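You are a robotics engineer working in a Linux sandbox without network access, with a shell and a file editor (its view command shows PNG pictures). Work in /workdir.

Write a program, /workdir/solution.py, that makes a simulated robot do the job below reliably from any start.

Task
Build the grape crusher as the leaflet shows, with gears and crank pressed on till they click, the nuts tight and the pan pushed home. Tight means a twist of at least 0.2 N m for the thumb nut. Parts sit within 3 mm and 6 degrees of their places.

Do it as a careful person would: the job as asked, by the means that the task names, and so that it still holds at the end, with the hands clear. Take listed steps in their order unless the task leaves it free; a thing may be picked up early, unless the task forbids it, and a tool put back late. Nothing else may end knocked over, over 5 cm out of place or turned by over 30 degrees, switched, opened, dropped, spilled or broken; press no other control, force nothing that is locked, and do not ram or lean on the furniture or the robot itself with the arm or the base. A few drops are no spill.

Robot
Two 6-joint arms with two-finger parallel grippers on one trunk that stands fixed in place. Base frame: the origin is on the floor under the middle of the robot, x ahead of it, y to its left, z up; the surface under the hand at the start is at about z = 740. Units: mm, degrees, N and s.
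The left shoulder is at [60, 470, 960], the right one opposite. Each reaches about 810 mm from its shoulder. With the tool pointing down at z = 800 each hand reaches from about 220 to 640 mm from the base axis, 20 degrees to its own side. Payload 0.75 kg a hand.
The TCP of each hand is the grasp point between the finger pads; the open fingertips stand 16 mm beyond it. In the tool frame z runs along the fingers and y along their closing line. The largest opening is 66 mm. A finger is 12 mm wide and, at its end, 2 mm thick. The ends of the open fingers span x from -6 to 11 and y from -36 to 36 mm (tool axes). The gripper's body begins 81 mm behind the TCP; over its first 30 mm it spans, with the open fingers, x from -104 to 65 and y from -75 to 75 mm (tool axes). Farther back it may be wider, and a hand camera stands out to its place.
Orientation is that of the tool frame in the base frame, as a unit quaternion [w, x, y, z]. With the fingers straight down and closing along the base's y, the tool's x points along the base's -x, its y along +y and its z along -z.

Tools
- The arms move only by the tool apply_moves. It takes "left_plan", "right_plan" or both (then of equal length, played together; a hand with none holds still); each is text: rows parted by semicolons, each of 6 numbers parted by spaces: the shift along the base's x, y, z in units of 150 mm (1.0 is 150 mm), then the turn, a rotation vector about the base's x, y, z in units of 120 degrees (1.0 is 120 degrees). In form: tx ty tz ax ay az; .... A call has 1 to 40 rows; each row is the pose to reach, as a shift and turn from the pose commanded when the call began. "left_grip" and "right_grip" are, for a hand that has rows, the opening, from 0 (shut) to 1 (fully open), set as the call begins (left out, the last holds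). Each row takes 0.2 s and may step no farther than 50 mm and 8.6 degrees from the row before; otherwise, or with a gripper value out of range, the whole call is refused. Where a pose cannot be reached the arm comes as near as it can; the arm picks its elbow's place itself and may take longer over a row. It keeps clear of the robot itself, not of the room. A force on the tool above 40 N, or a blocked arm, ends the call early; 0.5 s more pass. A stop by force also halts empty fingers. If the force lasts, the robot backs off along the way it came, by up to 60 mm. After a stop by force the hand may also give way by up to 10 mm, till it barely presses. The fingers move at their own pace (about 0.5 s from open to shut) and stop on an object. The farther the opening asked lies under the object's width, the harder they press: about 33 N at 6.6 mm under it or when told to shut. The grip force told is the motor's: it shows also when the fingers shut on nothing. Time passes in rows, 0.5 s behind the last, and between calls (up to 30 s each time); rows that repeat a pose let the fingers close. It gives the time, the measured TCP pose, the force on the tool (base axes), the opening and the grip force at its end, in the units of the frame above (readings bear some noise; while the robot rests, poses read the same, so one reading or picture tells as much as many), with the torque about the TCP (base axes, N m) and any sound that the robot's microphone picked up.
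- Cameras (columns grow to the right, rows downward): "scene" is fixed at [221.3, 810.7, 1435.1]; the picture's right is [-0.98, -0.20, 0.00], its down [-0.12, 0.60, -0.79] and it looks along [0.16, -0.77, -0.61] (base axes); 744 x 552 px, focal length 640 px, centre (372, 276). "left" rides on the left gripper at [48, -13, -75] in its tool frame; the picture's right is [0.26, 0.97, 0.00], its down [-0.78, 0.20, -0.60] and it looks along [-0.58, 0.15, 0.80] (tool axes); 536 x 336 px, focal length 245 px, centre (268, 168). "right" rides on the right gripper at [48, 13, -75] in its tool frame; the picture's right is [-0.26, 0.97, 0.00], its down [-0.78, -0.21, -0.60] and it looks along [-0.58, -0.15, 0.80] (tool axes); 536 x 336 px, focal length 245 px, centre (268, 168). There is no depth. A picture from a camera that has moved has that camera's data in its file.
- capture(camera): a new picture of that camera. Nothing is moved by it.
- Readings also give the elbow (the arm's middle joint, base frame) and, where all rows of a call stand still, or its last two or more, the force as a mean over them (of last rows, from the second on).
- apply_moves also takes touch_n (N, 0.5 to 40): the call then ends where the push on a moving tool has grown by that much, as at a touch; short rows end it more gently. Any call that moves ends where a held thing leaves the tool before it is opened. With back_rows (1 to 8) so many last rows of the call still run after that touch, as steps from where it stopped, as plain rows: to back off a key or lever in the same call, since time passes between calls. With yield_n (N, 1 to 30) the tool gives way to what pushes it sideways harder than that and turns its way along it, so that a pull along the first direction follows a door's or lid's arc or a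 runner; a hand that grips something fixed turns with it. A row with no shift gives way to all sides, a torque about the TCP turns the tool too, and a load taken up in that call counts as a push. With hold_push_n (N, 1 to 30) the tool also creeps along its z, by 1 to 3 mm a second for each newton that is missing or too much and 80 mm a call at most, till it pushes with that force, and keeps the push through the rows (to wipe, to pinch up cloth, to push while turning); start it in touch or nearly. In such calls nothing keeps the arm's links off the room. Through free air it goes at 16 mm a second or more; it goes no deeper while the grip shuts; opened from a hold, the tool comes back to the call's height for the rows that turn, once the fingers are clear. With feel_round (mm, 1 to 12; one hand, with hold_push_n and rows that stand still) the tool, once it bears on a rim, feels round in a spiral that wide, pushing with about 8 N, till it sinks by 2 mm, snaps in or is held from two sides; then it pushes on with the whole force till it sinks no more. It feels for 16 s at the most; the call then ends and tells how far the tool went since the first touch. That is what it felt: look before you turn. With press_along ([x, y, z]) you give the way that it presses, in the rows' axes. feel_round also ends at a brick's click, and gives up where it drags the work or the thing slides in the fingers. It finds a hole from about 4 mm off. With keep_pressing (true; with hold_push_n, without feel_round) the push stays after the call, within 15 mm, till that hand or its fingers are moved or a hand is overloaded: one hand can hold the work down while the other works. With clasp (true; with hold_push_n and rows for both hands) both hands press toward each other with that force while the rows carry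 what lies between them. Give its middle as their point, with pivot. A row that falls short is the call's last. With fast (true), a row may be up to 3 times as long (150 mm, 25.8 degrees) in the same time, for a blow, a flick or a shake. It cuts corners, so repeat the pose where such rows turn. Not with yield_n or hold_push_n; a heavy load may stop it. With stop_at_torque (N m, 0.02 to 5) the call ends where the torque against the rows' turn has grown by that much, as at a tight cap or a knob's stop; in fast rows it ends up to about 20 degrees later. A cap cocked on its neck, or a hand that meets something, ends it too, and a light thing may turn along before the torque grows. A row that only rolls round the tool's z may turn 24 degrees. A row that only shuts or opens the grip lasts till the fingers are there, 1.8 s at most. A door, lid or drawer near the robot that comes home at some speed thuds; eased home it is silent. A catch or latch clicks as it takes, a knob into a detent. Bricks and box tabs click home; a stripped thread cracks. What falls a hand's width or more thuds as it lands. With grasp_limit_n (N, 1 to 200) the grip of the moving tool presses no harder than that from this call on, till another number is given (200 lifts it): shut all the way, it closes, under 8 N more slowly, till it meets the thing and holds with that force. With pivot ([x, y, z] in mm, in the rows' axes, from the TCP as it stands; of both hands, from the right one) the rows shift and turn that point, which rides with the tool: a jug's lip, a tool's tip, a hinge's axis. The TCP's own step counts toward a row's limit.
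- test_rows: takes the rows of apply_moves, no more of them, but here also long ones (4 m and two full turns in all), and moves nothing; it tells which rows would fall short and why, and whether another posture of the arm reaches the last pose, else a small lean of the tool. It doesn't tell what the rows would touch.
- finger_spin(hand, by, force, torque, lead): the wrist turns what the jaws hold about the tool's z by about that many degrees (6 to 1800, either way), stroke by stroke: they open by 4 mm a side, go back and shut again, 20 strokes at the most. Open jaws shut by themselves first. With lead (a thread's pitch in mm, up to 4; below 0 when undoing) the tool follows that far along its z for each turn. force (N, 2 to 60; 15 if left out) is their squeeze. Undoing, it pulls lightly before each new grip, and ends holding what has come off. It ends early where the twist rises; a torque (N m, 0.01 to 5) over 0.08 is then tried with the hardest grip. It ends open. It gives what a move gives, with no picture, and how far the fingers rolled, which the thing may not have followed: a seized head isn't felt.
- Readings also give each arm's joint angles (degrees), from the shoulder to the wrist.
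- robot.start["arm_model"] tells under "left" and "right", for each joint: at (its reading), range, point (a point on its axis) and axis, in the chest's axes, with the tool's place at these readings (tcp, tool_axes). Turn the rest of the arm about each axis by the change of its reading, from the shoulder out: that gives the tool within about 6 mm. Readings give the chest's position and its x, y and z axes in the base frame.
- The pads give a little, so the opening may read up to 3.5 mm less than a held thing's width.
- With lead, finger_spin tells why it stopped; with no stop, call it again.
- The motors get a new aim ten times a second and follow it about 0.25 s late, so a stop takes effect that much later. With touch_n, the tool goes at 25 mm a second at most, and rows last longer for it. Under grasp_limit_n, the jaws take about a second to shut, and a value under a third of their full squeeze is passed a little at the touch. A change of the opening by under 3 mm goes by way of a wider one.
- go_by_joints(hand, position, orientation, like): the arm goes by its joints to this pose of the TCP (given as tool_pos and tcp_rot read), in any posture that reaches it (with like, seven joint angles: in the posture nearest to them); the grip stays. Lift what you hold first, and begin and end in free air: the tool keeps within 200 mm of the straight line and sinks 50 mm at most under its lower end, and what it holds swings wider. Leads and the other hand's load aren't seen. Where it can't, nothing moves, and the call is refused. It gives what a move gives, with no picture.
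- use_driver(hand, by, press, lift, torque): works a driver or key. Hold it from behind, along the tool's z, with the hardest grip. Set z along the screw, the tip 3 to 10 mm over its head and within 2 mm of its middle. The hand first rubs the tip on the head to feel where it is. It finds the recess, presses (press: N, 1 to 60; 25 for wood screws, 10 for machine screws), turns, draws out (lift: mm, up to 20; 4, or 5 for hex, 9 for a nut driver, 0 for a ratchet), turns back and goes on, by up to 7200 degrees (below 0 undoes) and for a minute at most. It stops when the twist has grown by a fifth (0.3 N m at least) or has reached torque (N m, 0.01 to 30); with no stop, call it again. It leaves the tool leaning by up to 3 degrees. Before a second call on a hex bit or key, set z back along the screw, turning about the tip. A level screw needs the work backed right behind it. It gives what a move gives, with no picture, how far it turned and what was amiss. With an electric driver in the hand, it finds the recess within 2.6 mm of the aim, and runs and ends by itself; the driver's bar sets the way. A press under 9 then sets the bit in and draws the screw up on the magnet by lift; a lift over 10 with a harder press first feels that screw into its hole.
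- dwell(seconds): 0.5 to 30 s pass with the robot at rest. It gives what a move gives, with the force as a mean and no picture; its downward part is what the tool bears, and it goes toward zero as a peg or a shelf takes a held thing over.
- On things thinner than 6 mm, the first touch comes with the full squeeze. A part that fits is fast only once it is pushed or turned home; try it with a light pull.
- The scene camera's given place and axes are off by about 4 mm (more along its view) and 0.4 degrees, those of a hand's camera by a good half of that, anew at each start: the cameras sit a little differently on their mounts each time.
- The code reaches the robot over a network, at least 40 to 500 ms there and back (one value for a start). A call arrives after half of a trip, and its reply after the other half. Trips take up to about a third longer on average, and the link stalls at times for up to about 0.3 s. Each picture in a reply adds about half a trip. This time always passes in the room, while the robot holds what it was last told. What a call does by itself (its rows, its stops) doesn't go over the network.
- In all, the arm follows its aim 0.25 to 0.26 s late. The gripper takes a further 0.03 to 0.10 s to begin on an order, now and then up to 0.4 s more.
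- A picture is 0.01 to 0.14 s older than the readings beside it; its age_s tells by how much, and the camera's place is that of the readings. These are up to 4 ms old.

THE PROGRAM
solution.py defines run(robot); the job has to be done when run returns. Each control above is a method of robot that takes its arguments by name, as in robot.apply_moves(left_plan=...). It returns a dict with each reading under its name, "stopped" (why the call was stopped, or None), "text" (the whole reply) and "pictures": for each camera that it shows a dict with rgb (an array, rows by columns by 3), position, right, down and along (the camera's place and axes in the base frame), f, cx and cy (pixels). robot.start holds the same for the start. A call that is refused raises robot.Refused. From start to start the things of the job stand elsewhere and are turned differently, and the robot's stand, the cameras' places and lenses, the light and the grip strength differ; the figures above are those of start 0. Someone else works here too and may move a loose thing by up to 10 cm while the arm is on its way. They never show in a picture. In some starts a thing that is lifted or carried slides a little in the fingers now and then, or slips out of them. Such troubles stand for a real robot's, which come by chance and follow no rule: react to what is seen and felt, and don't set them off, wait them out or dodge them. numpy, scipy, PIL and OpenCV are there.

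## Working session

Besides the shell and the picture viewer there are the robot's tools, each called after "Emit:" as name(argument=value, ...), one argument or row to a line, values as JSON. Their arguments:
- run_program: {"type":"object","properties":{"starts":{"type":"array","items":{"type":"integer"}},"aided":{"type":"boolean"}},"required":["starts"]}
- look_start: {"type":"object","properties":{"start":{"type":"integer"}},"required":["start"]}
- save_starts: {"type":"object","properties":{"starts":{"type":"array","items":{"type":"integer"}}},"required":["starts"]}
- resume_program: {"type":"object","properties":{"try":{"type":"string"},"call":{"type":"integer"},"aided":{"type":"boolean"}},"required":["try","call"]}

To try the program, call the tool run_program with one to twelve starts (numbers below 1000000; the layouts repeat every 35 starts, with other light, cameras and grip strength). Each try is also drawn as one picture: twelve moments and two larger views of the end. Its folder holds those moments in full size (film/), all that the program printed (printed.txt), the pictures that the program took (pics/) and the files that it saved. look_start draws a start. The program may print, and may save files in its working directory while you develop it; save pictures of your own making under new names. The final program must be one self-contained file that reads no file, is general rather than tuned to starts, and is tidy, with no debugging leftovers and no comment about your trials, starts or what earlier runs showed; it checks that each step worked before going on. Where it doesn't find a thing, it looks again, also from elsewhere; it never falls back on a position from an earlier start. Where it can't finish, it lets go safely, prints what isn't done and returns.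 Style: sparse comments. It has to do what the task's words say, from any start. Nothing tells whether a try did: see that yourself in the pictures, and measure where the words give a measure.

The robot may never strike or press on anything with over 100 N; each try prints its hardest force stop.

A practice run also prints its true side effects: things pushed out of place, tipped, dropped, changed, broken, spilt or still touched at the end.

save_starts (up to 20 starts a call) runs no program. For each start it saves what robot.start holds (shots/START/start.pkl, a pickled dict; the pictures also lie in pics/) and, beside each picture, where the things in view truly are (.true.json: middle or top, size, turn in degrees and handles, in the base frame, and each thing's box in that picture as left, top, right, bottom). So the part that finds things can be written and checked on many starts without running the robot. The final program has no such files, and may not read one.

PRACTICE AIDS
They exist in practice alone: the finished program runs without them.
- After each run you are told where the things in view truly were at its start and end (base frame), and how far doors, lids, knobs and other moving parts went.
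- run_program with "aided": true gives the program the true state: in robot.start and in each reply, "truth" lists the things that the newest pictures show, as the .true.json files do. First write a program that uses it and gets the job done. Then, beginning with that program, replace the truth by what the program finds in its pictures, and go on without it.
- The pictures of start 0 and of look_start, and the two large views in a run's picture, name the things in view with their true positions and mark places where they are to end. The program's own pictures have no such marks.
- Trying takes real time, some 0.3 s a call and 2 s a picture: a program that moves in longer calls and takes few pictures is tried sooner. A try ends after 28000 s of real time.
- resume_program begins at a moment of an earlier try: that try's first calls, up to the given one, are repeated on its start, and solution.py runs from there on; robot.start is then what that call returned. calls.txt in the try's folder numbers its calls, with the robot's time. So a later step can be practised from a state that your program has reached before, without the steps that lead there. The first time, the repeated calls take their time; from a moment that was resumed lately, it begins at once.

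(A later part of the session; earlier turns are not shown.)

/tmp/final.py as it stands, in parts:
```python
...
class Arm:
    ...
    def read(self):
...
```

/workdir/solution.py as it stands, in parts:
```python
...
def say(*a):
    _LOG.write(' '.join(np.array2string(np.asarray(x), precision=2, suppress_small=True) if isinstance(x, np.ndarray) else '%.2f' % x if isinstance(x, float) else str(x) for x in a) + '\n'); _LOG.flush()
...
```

```bash
cd /workdir && ./final.sh /tmp/final.py; python -m py_compile /tmp/final.py && wc -l /tmp/final.py; cat mk.sh final.sh; cat src/t8.py; cat src/m_build.py
```

```text
unused def run
2593 lines; longest 181
2593 /tmp/final.py
#!/bin/bash
cd /workdir; cat src/[a-n]_*.py src/x_dev.py src/$1.py > solution.py; python -c "import ast;ast.parse(open('solution.py').read())"
#!/bin/bash
cd /workdir; cat src/[a-n]_*.py | grep -vE '^\s*(say|report)\(' > ${1:-solution.py}; python tools/unused.py ${1:-solution.py}

class TimeUp(BaseException): pass
def report(b, e):
    import traceback
    if isinstance(e, Trouble): say('TROUBLE', b.now, e)
    else: say('CRASH', b.now, traceback.format_exc())
    if b.link.last['time'] > b.limit: raise TimeUp
def run(robot):
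    import resource
    b = Builder(robot)
    steps = [(n.replace('finding the parts', 'stock').replace(' roller', '').replace(' gear', '').replace(' ', ''), s) for n, s in b.steps()]
    names, first = [n for n, _ in steps], 0
    b.limit = globals().get('LIMIT', 1e9)
    if 'STATE' in globals() and robot.start['time'] > 1:
        import base64; restore(b, pickle.loads(base64.b64decode(STATE))); first = names.index(AFTER) + 1; b.limit = globals().get('LIMIT2', 1e9)
    if globals().get('NO_SCREW'): b.screw = lambda nut: None
    only = 'nut%d' % (1 + int(abs(robot.start['left_tool_pos'][0]) * 10) % 4)
    try:
        for name, step in steps[first:]:
            if name in globals().get('SKIP', ()) or globals().get('ONE_NUT') and name.startswith('nut') and name != only: continue
            b.now = name
            if name == 'block1' and globals().get('HARD_FIRST'): b.pick = lambda kind, goals: min((t for t in b.things if t.kind == 'block'), key=lambda t: norm(t.T[:3, 3] - put(b.frame.T, [100, 70, 8])) - 999 * (t.state == 'held' or t.anchor == 'frame'))
            if b.attempt(step, globals().get('TRIES', 8)): say('GAVE UP', name); break
            checkpoint(b, name)
            if name == globals().get('UNTIL') or b.link.last['time'] > b.limit: return
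        b.now = 'withdraw'; b.attempt(b.withdraw, 3)
    except TimeUp: say('TIME UP')
    finally: say('RSS', resource.getrusage(resource.RUSAGE_SELF).ru_maxrss // 1024, 'cpu', float(_time.process_time()))


# ---------------------------------------------------------------- screwing

AXIS, NUT = 100.6, 135.8
FREE_RUN = 1980  # degrees that a nut surely turns before it bears on the hopper
PRESSES = (5, 0, -1.2), (8, 0, -2), (8, -4, 0), (8, 4, -2)
HOME_X = {'pan': -6, 'crank': -80.3, **dict.fromkeys(GEARS, -65.7)}


def round_nut(centre, azimuth, tilt, roll):
    R = leaning(azimuth, tilt, roll)
    return pose(R, centre + 2.5 * Z + 4 * R[:, 2] - R @ TIP)


class Screwer(Fitter):
    """Turns a nut down its stud in strokes of the whole hand about the stud."""

    def stroke(self, nut):
        """The arm, the azimuths, the tilt and the roll of the best clockwise stroke round a nut.

        The nut has eight flats, and the fingers square it up to the nearest one as they shut."""
        centre, others, options = put(self.frame.T, [*nut.local[:2, 3], NUT]), self.around(nut), []
        azimuths = np.arange(360, -360, -7.5)
        for arm, tilt, roll in itertools.product(self.arms.values(), range(0, 69, 4), (0, 180)):
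            T = np.array([round_nut(centre, a, tilt, roll) for a in azimuths[:48]])
            q, high = (self.cal.roughly(arm.h, at(0, 0, z) @ T) for z in (0, 10))
            cost = np.maximum(strain(q), strain(high)) + 2 * np.maximum(1 - (q[:, 4] - 10) / 30, 0) ** 2
            room = np.array([self.room(arm.h, U, 37, others, 6) if c < 4.5 else 0 for U, c in zip(T, cost)])
            q, cost, room = np.tile(q, (2, 1)), np.tile(cost + self.distaste(arm.h, T), 2), np.tile(room, 2)
            for first, steps in itertools.product(range(48), (4, 5, 11, 17, 23, 29)):
                span = slice(first, first + steps + 1)
                swing = np.abs(np.diff(q[span], axis=0)).max()
                if room[span].min() > 1.5 and swing < 28:
                    price = (8 + steps) / (steps + 1 if steps > 4 else 3) + 0.25 * cost[span].max() + 0.06 * (6 - room[span].min()) + (swing / 30) ** 2
                    options.append((price, arm, azimuths[span], tilt, roll))
        for _, arm, turns, tilt, roll in sorted(options, key=lambda o: o[0]):
            T = round_nut(centre + 8 * Z, turns[len(turns) // 2], tilt, roll)
            if np.isfinite(strain(self.cal.roughly(arm.h, T @ at(0, 0, -STAND_OFF)))) and self.room(arm.h, T @ at(0, 0, -20), 37, others) > 1.5:
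                return arm, turns, tilt, roll
        raise Trouble('no hand can turn a nut')

    def on_stud(self, nut, view):
        """Makes sure that a nut is on its stud, by a picture or else from two more sides."""
        views = []
        while not view or self.found_at(nut, [view], at(*nut.local[:2, 3], NUT - 2), Z, 12) is None:
            if len(views) == 2:
                self.lose(nut, nut.T)
            view = self.look_at(nut.T[:3, 3], NEAR['nut'], None, views, [nut], 50)
            views.append(view)

    def wring(self, arm, arcs, checking):
        """Turns a nut that may be tight along some arcs, and tells whether it is.

        Its corners force the fingers apart as they slide on it, which takes more twist than is asked."""
        arm.grip(0)
        least, tight = arm.width, False
        for arc in arcs:
            stop = arm.follow(arc, force=-2 * Z, grip=0, free=False, stop_at_torque=0.25)
            tight |= bool(stop) or arm.width > least + 0.35 or arm.torque[2] > (0.28 if checking else 0.2)
            say('    wring', least, arm.width, arm.torque[2], (stop or '')[30:55], tight)
            least = min(least, arm.width)
            if stop or least < 21.5 or tight and not checking:
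                break
        return tight or least < 21.5 and not checking

    def screw(self, nut):
        """Turns a nut down till it is tight; a short stroke checks that."""
        arm, azimuths, tilt, roll = self.stroke(nut)
        say('    stroke', arm.h, azimuths[0], azimuths[-1], tilt, roll)
        middle, place = azimuths[len(azimuths) // 2], nut.local[:3, 3].copy()

        def tool(azimuth):
            return round_nut(put(F, place), azimuth, tilt, roll)

        def arc(*turns):
            return [arm.joints(tool(a)) for a in turns]

        def azimuth_now():
            return min(np.linspace(azimuths[0], azimuths[-1], 200), key=lambda a: -np.trace(leaning(a, tilt, roll).T @ arm.T[:3, :3]))

        F = self.frame.T
        self.travel(arm, tool(middle) @ at(0, 0, -STAND_OFF), 37)
        F, arm.inside, now, self.shaken = self.frame_in(self.snap(arm)), arm.T[:3, 3], middle, True
        arm.follow(arm.line(tool(now)))
        seen, sank, misses, signs, hard = -np.inf, nut.turned, 0, 0, False
        for stroke in itertools.count():
            if arm.follow(arc(now, *azimuths[azimuths > now][::-1]), first=[arm.q - arm.band(arm.q)[0]], grip=37):
                raise Trouble('the fingers met something beside a nut')
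            if nut.turned > seen + 350 or hard:
                view, seen = self.snap(arm, False), nut.turned
                F, found = self.frame_in(view, [(nut.shape, nut.T)]), self.found_at(nut, [view], at(*place[:2], NUT - 2), Z, 12)
                misses = misses + 1 if found is None else 0
                if found is not None:
                    place = np.r_[0.3 * place[:2] + 0.7 * found[:2, 3], np.clip(found[2, 3], NUT - 0.5, 146)]
                if place[2] < nut.local[2, 3] - 1.2:
                    nut.local[2, 3], sank = place[2], nut.turned
                if misses > 1 or nut.turned > sank + 1700:
                    raise Trouble('a nut is not seen to get tight')
            low = hard or nut.turned > FREE_RUN
            arm.settle(tool(azimuths[0]), TIP, 1.3 if low else 2.3, Z, 2, 9)
            if low:
                parts = np.split(azimuths[1:7], [2, 4]) if hard else np.split(azimuths[1:], [2 + stroke % 2])
                hard = self.wring(arm, [arc(*part) for part in parts if len(part)], hard)
            else:
                stop = arm.follow(arc(*azimuths[1:]), force=-Z * (7 if place[2] > NUT + 4 else 2), first=[arm.aim] * 2, grip=0, free=False, stop_at_torque=0.4)
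                hard = bool(stop) or arm.torque[2] > 0.28 or arm.width < 21.5
            if not 15 < arm.width < 28:
                raise Trouble('the fingers did not close on a nut as they should')
            now, signs = azimuth_now(), signs + 1 if hard else max(signs - 0.5, 0)
            nut.turned += azimuths[0] - now + 7
            say('    turn', float(place[2]), 'w', arm.width, 'by', float(azimuths[0] - now), 'tip', put(inv(F) @ arm.T, TIP) - place, arm.force, arm.torque, 'H' * int(hard), truth(self, 'nut', place), 't', float(self.link.last['time']))
            if low or hard:
                arm.relax(37)
            if signs >= (2 if place[2] < NUT + (3.5 if nut.turned > FREE_RUN else 1) else 5):
                break
        nut.state = 'built'
        if abs(now - middle) > 12:
            arm.follow(arc(*np.linspace(now, middle, 2 + int(abs(now - middle) / 7.5))))
        self.draw_back(arm)
        say('    screwed', nut.turned)


# ---------------------------------------------------------------- the leaflet's steps

class Builder(Screwer):
    def built(self, *kinds):
        return [t for t in self.things if t.kind in kinds and t.state == 'built']

    def pick(self, kind, goals):
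        """The part of a kind that is easiest to get to its goal; one that is held or already at the frame comes first."""
        things = [t for t in self.things if t.kind == kind and t.state != 'built']
        things = [t for t in things if t.state == 'held' or t.anchor == 'frame'] or things
        if not things:
            raise Trouble('a %s is not found' % kind)
        if len(things) > 1:
            things.sort(key=lambda t: min(self.plan(t, goals)[1], 12) + norm(t.T[:3, 3] - goals[0].T[:3, 3]) / 300 + 4 * t.failures)
        things[0].failures += 1
        return things[0]

    def clear_way(self, zone, *kept):
        """Moves the loose parts out of a box in front of the frame."""
        zone = Shape([zone], 30), self.frame.T
        for thing in self.things:
            if thing.state != 'fixed' and (thing.state == 'held' or not thing.anchor) and thing not in kept and (thing.state == 'held' or apart(thing.shape, thing.T, *zone, 1) < 1):
                self.put_aside(thing, [zone])

    def press_home(self, thing, view, home, way, span, points):
        """Checks a part that has been let go, and pushes it on while it stands out."""
        for force in (4, 7, None):
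            if self.in_place(thing, view, home, way, span):
                return
            out = (thing.local - home)[:3, 3] @ way
            if not force or out < 1.5 or angle(thing.local[:3, 0] * np.sign(thing.local[0, 0]), X) > 15:
                raise Trouble('a %s does not sit right' % thing.kind)
            view = self.snap(self.poke(points, -way, out + 2, force, thing))

    def lower(self, kind, home, goals, entry, engaged, points, turn=1.3, lead=0):
        """Lowers a part from the height at which it could first touch, lets it go once it is engaged, and sees that it is down."""
        thing, view = self.pick(kind, goals), None
        if thing.state == 'held' or thing.anchor != 'frame' or thing.failures % 3 == 0:
            arm, local = self.offer(thing, goals)
            self.seat(arm, local, lead * Z, -Z, entry - local[2, 3], max(engaged - local[2, 3], 1.5), turn)
            view = self.leave_at(arm, min(home @ spins(kind), key=lambda T: norm(gap(T, local)[:3])))
        self.press_home(thing, view, home, Z, entry - home[2, 3], points)

    def put_pan(self):
        pan, home, handle = self.pick('pan', []), at(-6, 0, 31), [[-79.6, 0, 31]]
        if pan.anchor != 'frame' or pan.state == 'held' or pan.failures % 3 == 0:
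            if pan.state != 'held':
                self.clear_way(box(-205, -56, -62, 62, 0, 80), pan)
            arm, local = self.offer(pan, [self.goal(pose(rot(Y, 2), [-60, 0, 33.5]), -54 * X)], 16 * Z - 6 * X)
            self.seat(arm, local, 50 * X, X, 46, 4)
            arm.shift(arm.T[:3, 3] - 3 * Z, free=False)
            pan.way = self.frame.T[:3, :3] @ (-54 * X)
            self.let_go(arm, self.frame.T @ at(-60, 0, 31), 'frame')
        view = self.snap(self.poke(handle, X, -6 - pan.local[0, 3], 4, pan))
        pan.local = home
        self.press_home(pan, view, home, -X, 56, handle)

    def put_block(self, x, y):
        home = at(x, y, 96)
        goals = [self.goal(at(x, y, z), (131 - z) * Z, cost) for z, cost in ((98, 0), (107, 3), (113, 6), (117.8, 10))]
        self.lower('block', home, goals, 123.3, 118, [[x + dx, y + dy, 95] for dx in (-2, -5, -7.5) for dy in (0, 2.5, -2.5)], lead=-8)

    def put_roller(self, kind, y):
        goals = [self.goal(at(0, y, AXIS + d), (34 - d) * Z, d / 5) for d in (0, 3, 6, 9, 12)]
        self.lower(kind, at(0, y, AXIS), goals, 130, 105, [[0, y, AXIS + 19.6]])

    def put_bar(self, x):
        goals = [self.goal(pose(rot(Y, -r), [x, 0, 121]), 28 * Z, r / 2) for r in (0, 4, 8)]
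        self.lower('bar', at(x, 0, 116.3), goals, 141.5, 130, [[x, y, 125.3] for y in (0, 15, -15)], 0.45)

    def put_hopper(self):
        self.lower('hopper', at(0, 0, 125.3), [self.goal(at(0, 0, 129), 21 * Z)], 142, 135, [[0, y, 127] for y in (65, -65)], 0.45)

    def slide_on(self, thing, goals, lead, depth):
        """Slides a gear or the crank on its shaft, turning it to and fro where teeth meet, presses it and lets go."""
        arm, local = self.offer(thing, goals, -8 * X)
        clicks, turn = self.link.clicks, 0
        try:
            F = self.seat(arm, shifted(local, (7 - depth) * X), lead * X, X, 7, 3)
            point, ahead = put(arm.hold, lead * X), F[:3, 0]
            for turn in (0, 7, -7, 13, -13, 4, -4):
                T = F @ local @ pose(rot(X, turn)) @ inv(arm.hold)
                if turn:
                    arm.follow(arm.line(shifted(T, -ahead * (left + 2.5))), 10, free=False)
                left = arm.slide(T, point, ahead, 1.5)
                say('    slide', turn, float(left), arm.force, truth(self, thing.kind))
                if left < 5 or self.link.clicks > clicks:
                    break
            for force in PRESSES:
                if self.link.clicks == clicks:
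                    arm.push(F[:3, :3] @ force, point, ahead)
                    say('    push', force, gap(inv(F) @ arm.T @ arm.hold, local), arm.force, self.link.clicks - clicks)
            arm.relax()
            if (put(T, point) - put(arm.T, point)) @ ahead > 5:
                arm.worn = True
                raise Trouble('the %s does not go on its shaft' % thing.kind)
        except Trouble:
            if self.link.clicks == clicks:
                raise
            arm.relax()
        self.cal.loosen('frame', 2, 1)
        local, thing.way = local @ pose(rot(X, turn)), self.frame.T[:3, 0] * -(depth + 7)
        found = self.found_at(thing, [self.leave_at(arm, local)], local, -X, depth)
        thing.local = local if found is None else pose(found[:3, :3], local[:3, 3])

    def push_in(self, thing, distance, force):
        """Pushes the pan, a gear or the crank toward the frame with a fingertip."""
        hub = put(at(HOME_X[thing.kind], *thing.local[1:3, 3]), ring(0, -6 * X, 9 if thing.kind == 'crank' else 11, 8))
        return self.poke([[-79.6, 0, 31]] if thing.kind == 'pan' else hub, X, distance, force, thing)

    def press_on(self, kind, goals, lead, depth):
        """Gets a gear or the crank to click. The fingers that hold it may be in the way; a fingertip then pushes it home."""
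        if self.built(kind):
            return
        thing, clicks = self.pick(kind, []), self.link.clicks
        try:
            if thing.state == 'held' or thing.anchor != 'frame' or thing.failures % 3 == 0:
                self.slide_on(thing, goals, lead, depth)
            for force in (6, 10):
                if self.link.clicks == clicks:
                    self.push_in(thing, 5, force)
        finally:
            if self.link.clicks > clicks and thing.state != 'held' and thing.anchor == 'frame':
                thing.state = 'built'
        if thing.state != 'built':
            raise Trouble('the %s does not click' % kind)

    def put_gear(self, kind, y):
        phases = [15 - math.degrees(math.atan2(t.local[2, 1], t.local[1, 1])) for t in self.built(*GEARS)] or range(0, 30, 6)
        depth = 10 if y > 0 else 30.2
        self.press_on(kind, [self.goal(pose(rot(X, a), [-65.7, y, AXIS]), -(depth + 7) * X) for a in phases], 5, depth)

    def put_nut(self, x, y):
        nut = next((t for t in self.things if t.kind == 'nut' and t.anchor and t.state != 'held' and norm(t.local[:2, 3] - [x, y]) < 9), None)
        view = None
        if not nut:
            goals = [self.goal(at(x, y, 142.5), 16 * Z)]
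            nut = self.pick('nut', goals)
            arm, local = self.offer(nut, goals)
            self.seat(arm, local, -8 * Z, -Z, 7.5, 2.5, play=3)
            view = self.leave_at(arm, at(x, y, 142))
        if nut.state != 'built':
            self.on_stud(nut, view)
            self.screw(nut)

    def put_crank(self):
        goals = [self.goal(pose(rot(X, a), [-80.3, -21, AXIS]), -27 * X, (a / 60) ** 2) for a in range(-48, 49, 12)]
        self.press_on('crank', goals, 9, 19.4)

    def review(self):
        """Looks the crusher over, and pushes the pan home again if it has come forward."""
        views = []
        for _ in range(2):
            views.append(self.look_at(put(self.frame.T, [-60, 0, 70]), 260, None, views, [self.frame] + self.built(*SHAPES), 35))
        self.refresh(*views)
        for thing in self.built('pan', 'crank', *GEARS):
            found = self.found_at(thing, views, thing.local, -X, 20)
            if found is not None and found[0, 3] < HOME_X[thing.kind] - 2.5:
                self.push_in(thing, HOME_X[thing.kind] - found[0, 3] + 2, 6)
                if thing.kind != 'pan' or found[0, 3] < HOME_X['pan'] - 6:
                    raise Trouble('the %s stands out' % thing.kind)

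    def steps(self):
        steps = [('finding the parts', self.take_stock), ('pan', self.put_pan)]
        steps += [('block %d' % n, partial(self.put_block, *p)) for n, p in enumerate(itertools.product((50, -50), (21, -21)), 1)]
        steps += [(kind, partial(self.put_roller, kind, y)) for kind, y in zip(ROLLERS, (21, -21))]
        steps += [('bar %d' % n, partial(self.put_bar, x)) for n, x in enumerate((50, -50), 1)]
        steps += [(kind, partial(self.put_gear, kind, y)) for kind, y in zip(GEARS, (21, -21))]
        steps += [('hopper', self.put_hopper)] + [('nut %d' % n, partial(self.put_nut, *p)) for n, p in enumerate(STUDS, 1)]
        return steps + [('crank', self.put_crank), ('last check', self.review)]

    def attempt(self, step, tries=10):
        """Tries a step till it works, putting things right in between; returns why it did not work, if so."""
        for n in range(tries):
            try:
                if n:
                    self.regain()
                if self.shaken:
                    self.find_frame()
                step()
                return None
            except Exception as trouble:
                why = str(trouble) or repr(trouble)
                print('Trouble: %s.' % why)
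                report(self, trouble)
                if self.vain_searches > 1:
                    break
        return why

    def withdraw(self):
        """Sets down what the hands still hold, and parks them."""
        for arm in self.arms.values():
            if arm.held:
                self.put_aside(arm.held)
        for arm in self.arms.values():
            self.park(arm)


def run(robot):
    builder = Builder(robot)
    steps = builder.steps()
    for n, (_, step) in enumerate(steps):
        why = builder.attempt(step)
        if why:
            print('Not done: %s (%s).' % (', '.join(name for name, _ in steps[n:]), why))
            break
    else:
        print('The crusher is built.')
    why = builder.attempt(builder.withdraw, 3)
    if why:
        print('The hands are not parked (%s).' % why)
```

```bash
cd /workdir && python - <<'E'
s=open('src/t8.py').read()
s=s.replace("""    import traceback
""","""    import traceback
    globals()['PRESSES'] = ALL_PRESSES
""")
s=s.replace("class TimeUp","ALL_PRESSES = PRESSES\nclass TimeUp")
s=s.replace("    only = ","    if globals().get('NO_PRESS') and int(abs(robot.start['left_tool_pos'][0]) * 10) % 3 == 0: globals()['PRESSES'] = (); say('NO PRESSES')\n    only = ")
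open('src/t8.py','w').write(s)
E
./mk.sh t8; echo "LIMIT=3100; TRIES=8; NO_PRESS=1" >> solution.py; python -m py_compile solution.py; python -m pyflakes /tmp/final.py 2>&1 | head; cat src/l_fit.py
```

```text
python3.13: No module named pyflakes
# ---------------------------------------------------------------- putting parts in

FEEL = {'bar': (6 * Y, 2.2 * X), 'hopper': (4 * Y, 3 * X), **dict.fromkeys(('pan', 'crank', *GEARS), (3.5 * Y, 2.5 * Z))}


def untried(tried, way):
    """The likeliest place of a hole, across a way, after it was missed at some places."""
    P = lattice(*[np.arange(-3, 3.1, 0.2)] * 2, [0]) @ onto(Z, way).T
    apart = np.linalg.norm(P[:, None] - np.reshape(tried, (-1, 3)), axis=2)
    weight = (1 + (P * P).sum(1) / 1.5) ** -2.5 * (1 - 0.8 * np.exp(-(apart / 0.8) ** 4)).prod(1)
    return P[(np.exp(-((P[:, None] - P) ** 2).sum(2) / 0.5) @ weight).argmax()]


class Fitter(Handler):
    """Lines parts up with the frame by sight and pushes them home. Places are in the frame's coordinates."""

    def frame_in(self, view, hidden=()):
        """The frame's pose as a view has it."""
        T, doubt = self.cal.expect(view, 'frame')
        doubt = doubt + pivoted(spread(0.25, 0.8), T[:3, 3] - put(T, 110 * Z))
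        fit = locate(view, FRAME, T, doubt, self.around(self.frame) + list(hidden))
        return fit.T if fit.support > 0.5 else T

    def find_frame(self):
        """Looks at the frame anew from two sides, since it may have been pushed."""
        views, arms, fits = [], [arm for arm in self.arms.values() if not arm.held], 0
        parts = [t for t in self.things if t.anchor == 'frame' and t.state != 'held']
        while len(views) < 5 and fits < 2:
            if not fits:
                self.cal.loosen('frame', 4 + 3 * len(views), 1.5 + 0.5 * len(views))
            views.append(self.look_at(put(self.frame.T, [-40, 0, 65]), 240, arms, views, [self.frame] + parts, 35))
            fits = sum(name == 'frame' for _, _, name, *_ in self.cal.seen)
        self.shaken = False
        say('    frame now', self.frame.T[:3, 3], rvec(self.frame.T[:3, :3])[2], len(views))

    def sight(self, arm):
        """Where the frame is, and how the part lies in the hand, from one picture; None if it has left the hand."""
        view = self.snap(arm)
        return self.frame_in(view, [(arm.held.shape, arm.T @ arm.hold)]) if self.see_hold(arm, view) else None

    def line_up(self, arm, goal, point, way, turn):
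        """Brings the held part to a pose; one point of the tool matters most, and along a way it matters least."""
        T = goal @ inv(arm.hold)
        for n in range(4):
            if n and norm(gap(T, arm.T)[:3]) < turn:
                break
            behind = shifted(T, -5 * way)
            if arm.follow(arm.line(behind) + arm.line(shifted(T, -0.7 * way), start=behind), 15):
                raise Trouble('a %s met something on its way' % arm.held.kind)
        arm.settle(T, point, 0.55, way, 4, 9)

    def seat(self, arm, local, lead, way, depth, short, turn=1.3, play=np.inf):
        """Slides the held part along a way from where it could first touch, till it is at most a little short of a pose.

        Where it sticks, it is drawn back and tried beside, and every other time it feels about for the hole."""
        F, tried, first = self.sight(arm), [], arm.hold
        if F is not None:
            arm.inside = arm.T[:3, 3]
            if arm.follow(arm.line(F @ shifted(local, -way * (depth + 6)) @ inv(arm.hold))):
                raise Trouble('a %s met something on its way' % arm.held.kind)
            F = self.sight(arm)
        while F is not None and len(tried) < 10:
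            aside, point, ahead = untried(tried, way), put(arm.hold, lead), F[:3, :3] @ way
            self.line_up(arm, F @ shifted(local, aside - way * (depth + 2.5)), point, ahead, turn)
            say('    peck from', gap(inv(F) @ arm.T @ arm.hold, local), 'aside', aside)
            T, within = F @ shifted(local, aside) @ inv(arm.hold), min(0.7 * short, 1.5)
            left = arm.slide(T, point, ahead, within)
            if left > short + 0.5 and len(tried) % 2 and arm.held.kind in FEEL:
                arm.rub(shifted(T, -ahead * left), *FEEL[arm.held.kind] @ F[:3, :3].T, 3 * ahead)
                rest = put(T, point) - put(arm.T, point)
                say('    rub from', float(left), 'to', -rest, arm.force, truth(self, arm.held.kind))
                left = arm.slide(shifted(T, ahead * (rest @ ahead) - rest), point, ahead, within) if rest @ ahead < left - 1.5 else rest @ ahead
            miss = put(inv(F) @ arm.T, point) - put(local, lead)
            F = self.sight(arm)
            if F is None:
                return self.frame.T
            off = gap(inv(F) @ arm.T @ arm.hold, local)
            say('    peck to', miss, 'left', float(left), 'seen', off, arm.force, truth(self, arm.held.kind))
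            if left < short + 0.5 and -off[3:] @ way < short + 1.5 and norm(off[:3]) < 8 * turn and norm(np.cross(off[3:], way)) < play:
                return F
            tried.append(miss - way * (miss @ way))
            arm.follow(arm.line(shifted(arm.T, -ahead * (depth + 3 - left))), 15, free=False)
            if norm(gap(arm.hold, first)[:3]) > 12 or norm(put(arm.hold, lead) - put(first, lead)) > 4 + arm.held.shape.radius / 15:
                break
        arm.worn = True
        raise Trouble('a %s does not go in' % arm.held.kind)

    def found_at(self, thing, views, home, way, span, tilts=(0,)):
        """A part's pose in the frame by some pictures, if it is near its place or up to span along the way out of it."""
        F, others = self.frame_in(views[-1], [(thing.shape, thing.T)]), self.around(thing)
        turns = [rmat(onto(Z, way) @ t) for t in lattice(tilts, tilts, [0])]
        guesses = [F @ pose(R @ home[:3, :3], home[:3, 3] + way * d) for d in np.arange(0, span + 1, 2) for R in turns]
        guesses = rank(thing.shape, views, guesses, np.zeros((1, 3)), 2, others)[:3] + [F @ home]
        fits = [Fit(thing.shape, views, T, spread(2, 1.0), others=others) for T in guesses]
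        fit = max(fits, key=lambda f: f.support + 0.03 * (f is fits[-1]))
        say('    found', thing.kind, float(fit.support), int(fit.size), gap(inv(F) @ fit.T, home))
        return inv(F) @ fit.T if fit.support > (0.62 if thing.kind == 'nut' else 0.5) else None

    def in_place(self, thing, view, home, way, span):
        """Whether a part is seen in its place. A doubtful sight is checked from elsewhere; a part that is gone counts as lost."""
        def near(local):
            return local is not None and norm(gap(local, home)[3:]) < 2.6 and norm(gap(local, home)[:3]) < (5 if thing.shape.radius < 40 else 3)

        home = min(home @ spins(thing.kind), key=lambda T: norm(gap(T, thing.local)[:3]))
        found, views = self.found_at(thing, [view], home, way, span) if view else None, []
        while not near(found) and len(views) < 2:
            point = put(self.frame.T @ home, thing.shape.mid) + self.frame.T[:3, :3] @ way * 8
            views.append(self.look_at(point, NEAR[thing.kind], None, views + [view] * bool(view), [thing], 50 if way[2] else 35))
            self.refresh(*views)
            found = self.found_at(thing, views, home, way, span, (0, -7, 7, -16, 16) if len(views) > 1 else (0,))
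        if found is None:
            self.lose(thing, thing.T)
        thing.local, thing.state = found, 'built' if near(found) else 'loose'
        thing.way, thing.sure = self.frame.T[:3, :3] @ way * max(span + 6 - gap(found, home)[3:] @ way, 8), True
        return near(found)

    def poke(self, points, way, distance, force, thing):
        """Pushes a part along with the shut fingertips, till one of these points of it is where it belongs."""
        F = self.frame.T
        way = F[:3, :3] @ way
        price, *push = self.fingertip(put(F, points), way, distance, thing)
        if not np.isfinite(price):
            raise Trouble('no finger can push a %s' % thing.kind)
        arm, T, tip = push
        say('    poke plan', arm.h, float(price), T[:3, 2], put(inv(F) @ T, tip))
        self.travel(arm, shifted(T, -way * (distance + 8) - T[:3, 2] * 15), 0)
        seen = self.frame_in(self.snap(arm))
        T, arm.inside = seen @ inv(F) @ T, arm.T[:3, 3]
        arm.follow(arm.line(shifted(T, -way * (distance + 6))))
        arm.settle(shifted(T, -way * (distance + 3)), tip, 0.8, way, 2)
        if distance > 30:
            arm.follow(arm.line(shifted(T, -way * 8), 5), 10, free=False)
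        arm.slide(shifted(T, way * 2), tip, way)
        arm.push(force * way, tip, way)
        say('    poke', arm.h, put(inv(seen) @ arm.T, tip), arm.force, float((put(T, tip) - put(arm.T, tip)) @ way))
        self.draw_back(arm, -way * min(distance + 6, 24) - arm.T[:3, 2] * 25)
        return arm

    def goal(self, local, way, cost=0.0):
        return Station(self.frame.T @ local, self.frame.T[:3, :3] @ way, cost, 'goal')

    def offer(self, thing, goals, farther=10 * Z):
        """Brings a part near the way in to one of its goals; returns the arm and the goal in the frame's coordinates."""
        F = self.frame.T
        leave = self.fetch(thing, goals)
        self.travel(leave.arm, shifted(leave.T, leave.station.way + farther))
        return leave.arm, inv(F) @ leave.part

    def leave_at(self, arm, local):
        self.let_go(arm, self.frame.T @ local, 'frame')
        return self.snap(arm)
```

```bash
cd /workdir && cat > /tmp/undef.py <<'E'
import sys, dis, builtins, types, re
src=open(sys.argv[1]).read(); code=compile(src,'f','exec'); g={}; exec(code,g)
def walk(c):
    for i in dis.get_instructions(c):
        if i.opname=='LOAD_GLOBAL' and i.argval not in g and not hasattr(builtins,i.argval): print('undefined',i.argval,c.co_name)
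    for k in c.co_consts:
        if isinstance(k,types.CodeType): walk(k)
walk(code)
for m in set(re.findall(r'\b(?:self|arm|builder|thing|nut)\.(\w+)',src)):
    if not re.search(r'def %s\b|\.%s\b[^=\n(]*=[^=]|\b%s =|class.*%s'%(m,m,m,m),src): print('attr?',m)
E
python /tmp/undef.py /tmp/final.py; python /tmp/undef.py solution.py; grep -n "shaken\|vain_searches" src/*.py; grep -n "let_go(\|leave_at(" src/*.py
```

```text
undefined STATE resumed
undefined STATE run
undefined AFTER run
src/g_room.py:49:        self.lost_at, self.vain_searches, self.shunned = np.array([450, 0, TABLE]), 0, []
src/g_room.py:50:        self.stocked = self.bumped = self.shaken = False
src/i_loose.py:181:            self.vain_searches += 1
src/k_hand.py:322:            self.shaken = True
src/l_fit.py:35:        self.shaken = False
src/m_build.py:84:        F, arm.inside, now, self.shaken = self.frame_in(self.snap(arm)), arm.T[:3, 3], middle, True
src/m_build.py:301:                if self.shaken:
src/m_build.py:309:                if self.vain_searches > 1:
src/k_hand.py:70:            self.let_go(arm, arm.T @ arm.hold, thing.anchor)
src/k_hand.py:152:    def let_go(self, arm, T, anchor=None):
src/k_hand.py:175:        self.let_go(arm, self.laid(thing.shape, leave.part[:3, :3], put(arm.T @ arm.hold, thing.shape.mid)))
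src/l_fit.py:151:    def leave_at(self, arm, local):
src/l_fit.py:152:        self.let_go(arm, self.frame.T @ local, 'frame')
src/m_build.py:164:            view = self.leave_at(arm, min(home @ spins(kind), key=lambda T: norm(gap(T, local)[:3])))
src/m_build.py:176:            self.let_go(arm, self.frame.T @ at(-60, 0, 31), 'frame')
src/m_build.py:226:        found = self.found_at(thing, [self.leave_at(arm, local)], local, -X, depth)
src/m_build.py:264:            view = self.leave_at(arm, at(x, y, 142))
```

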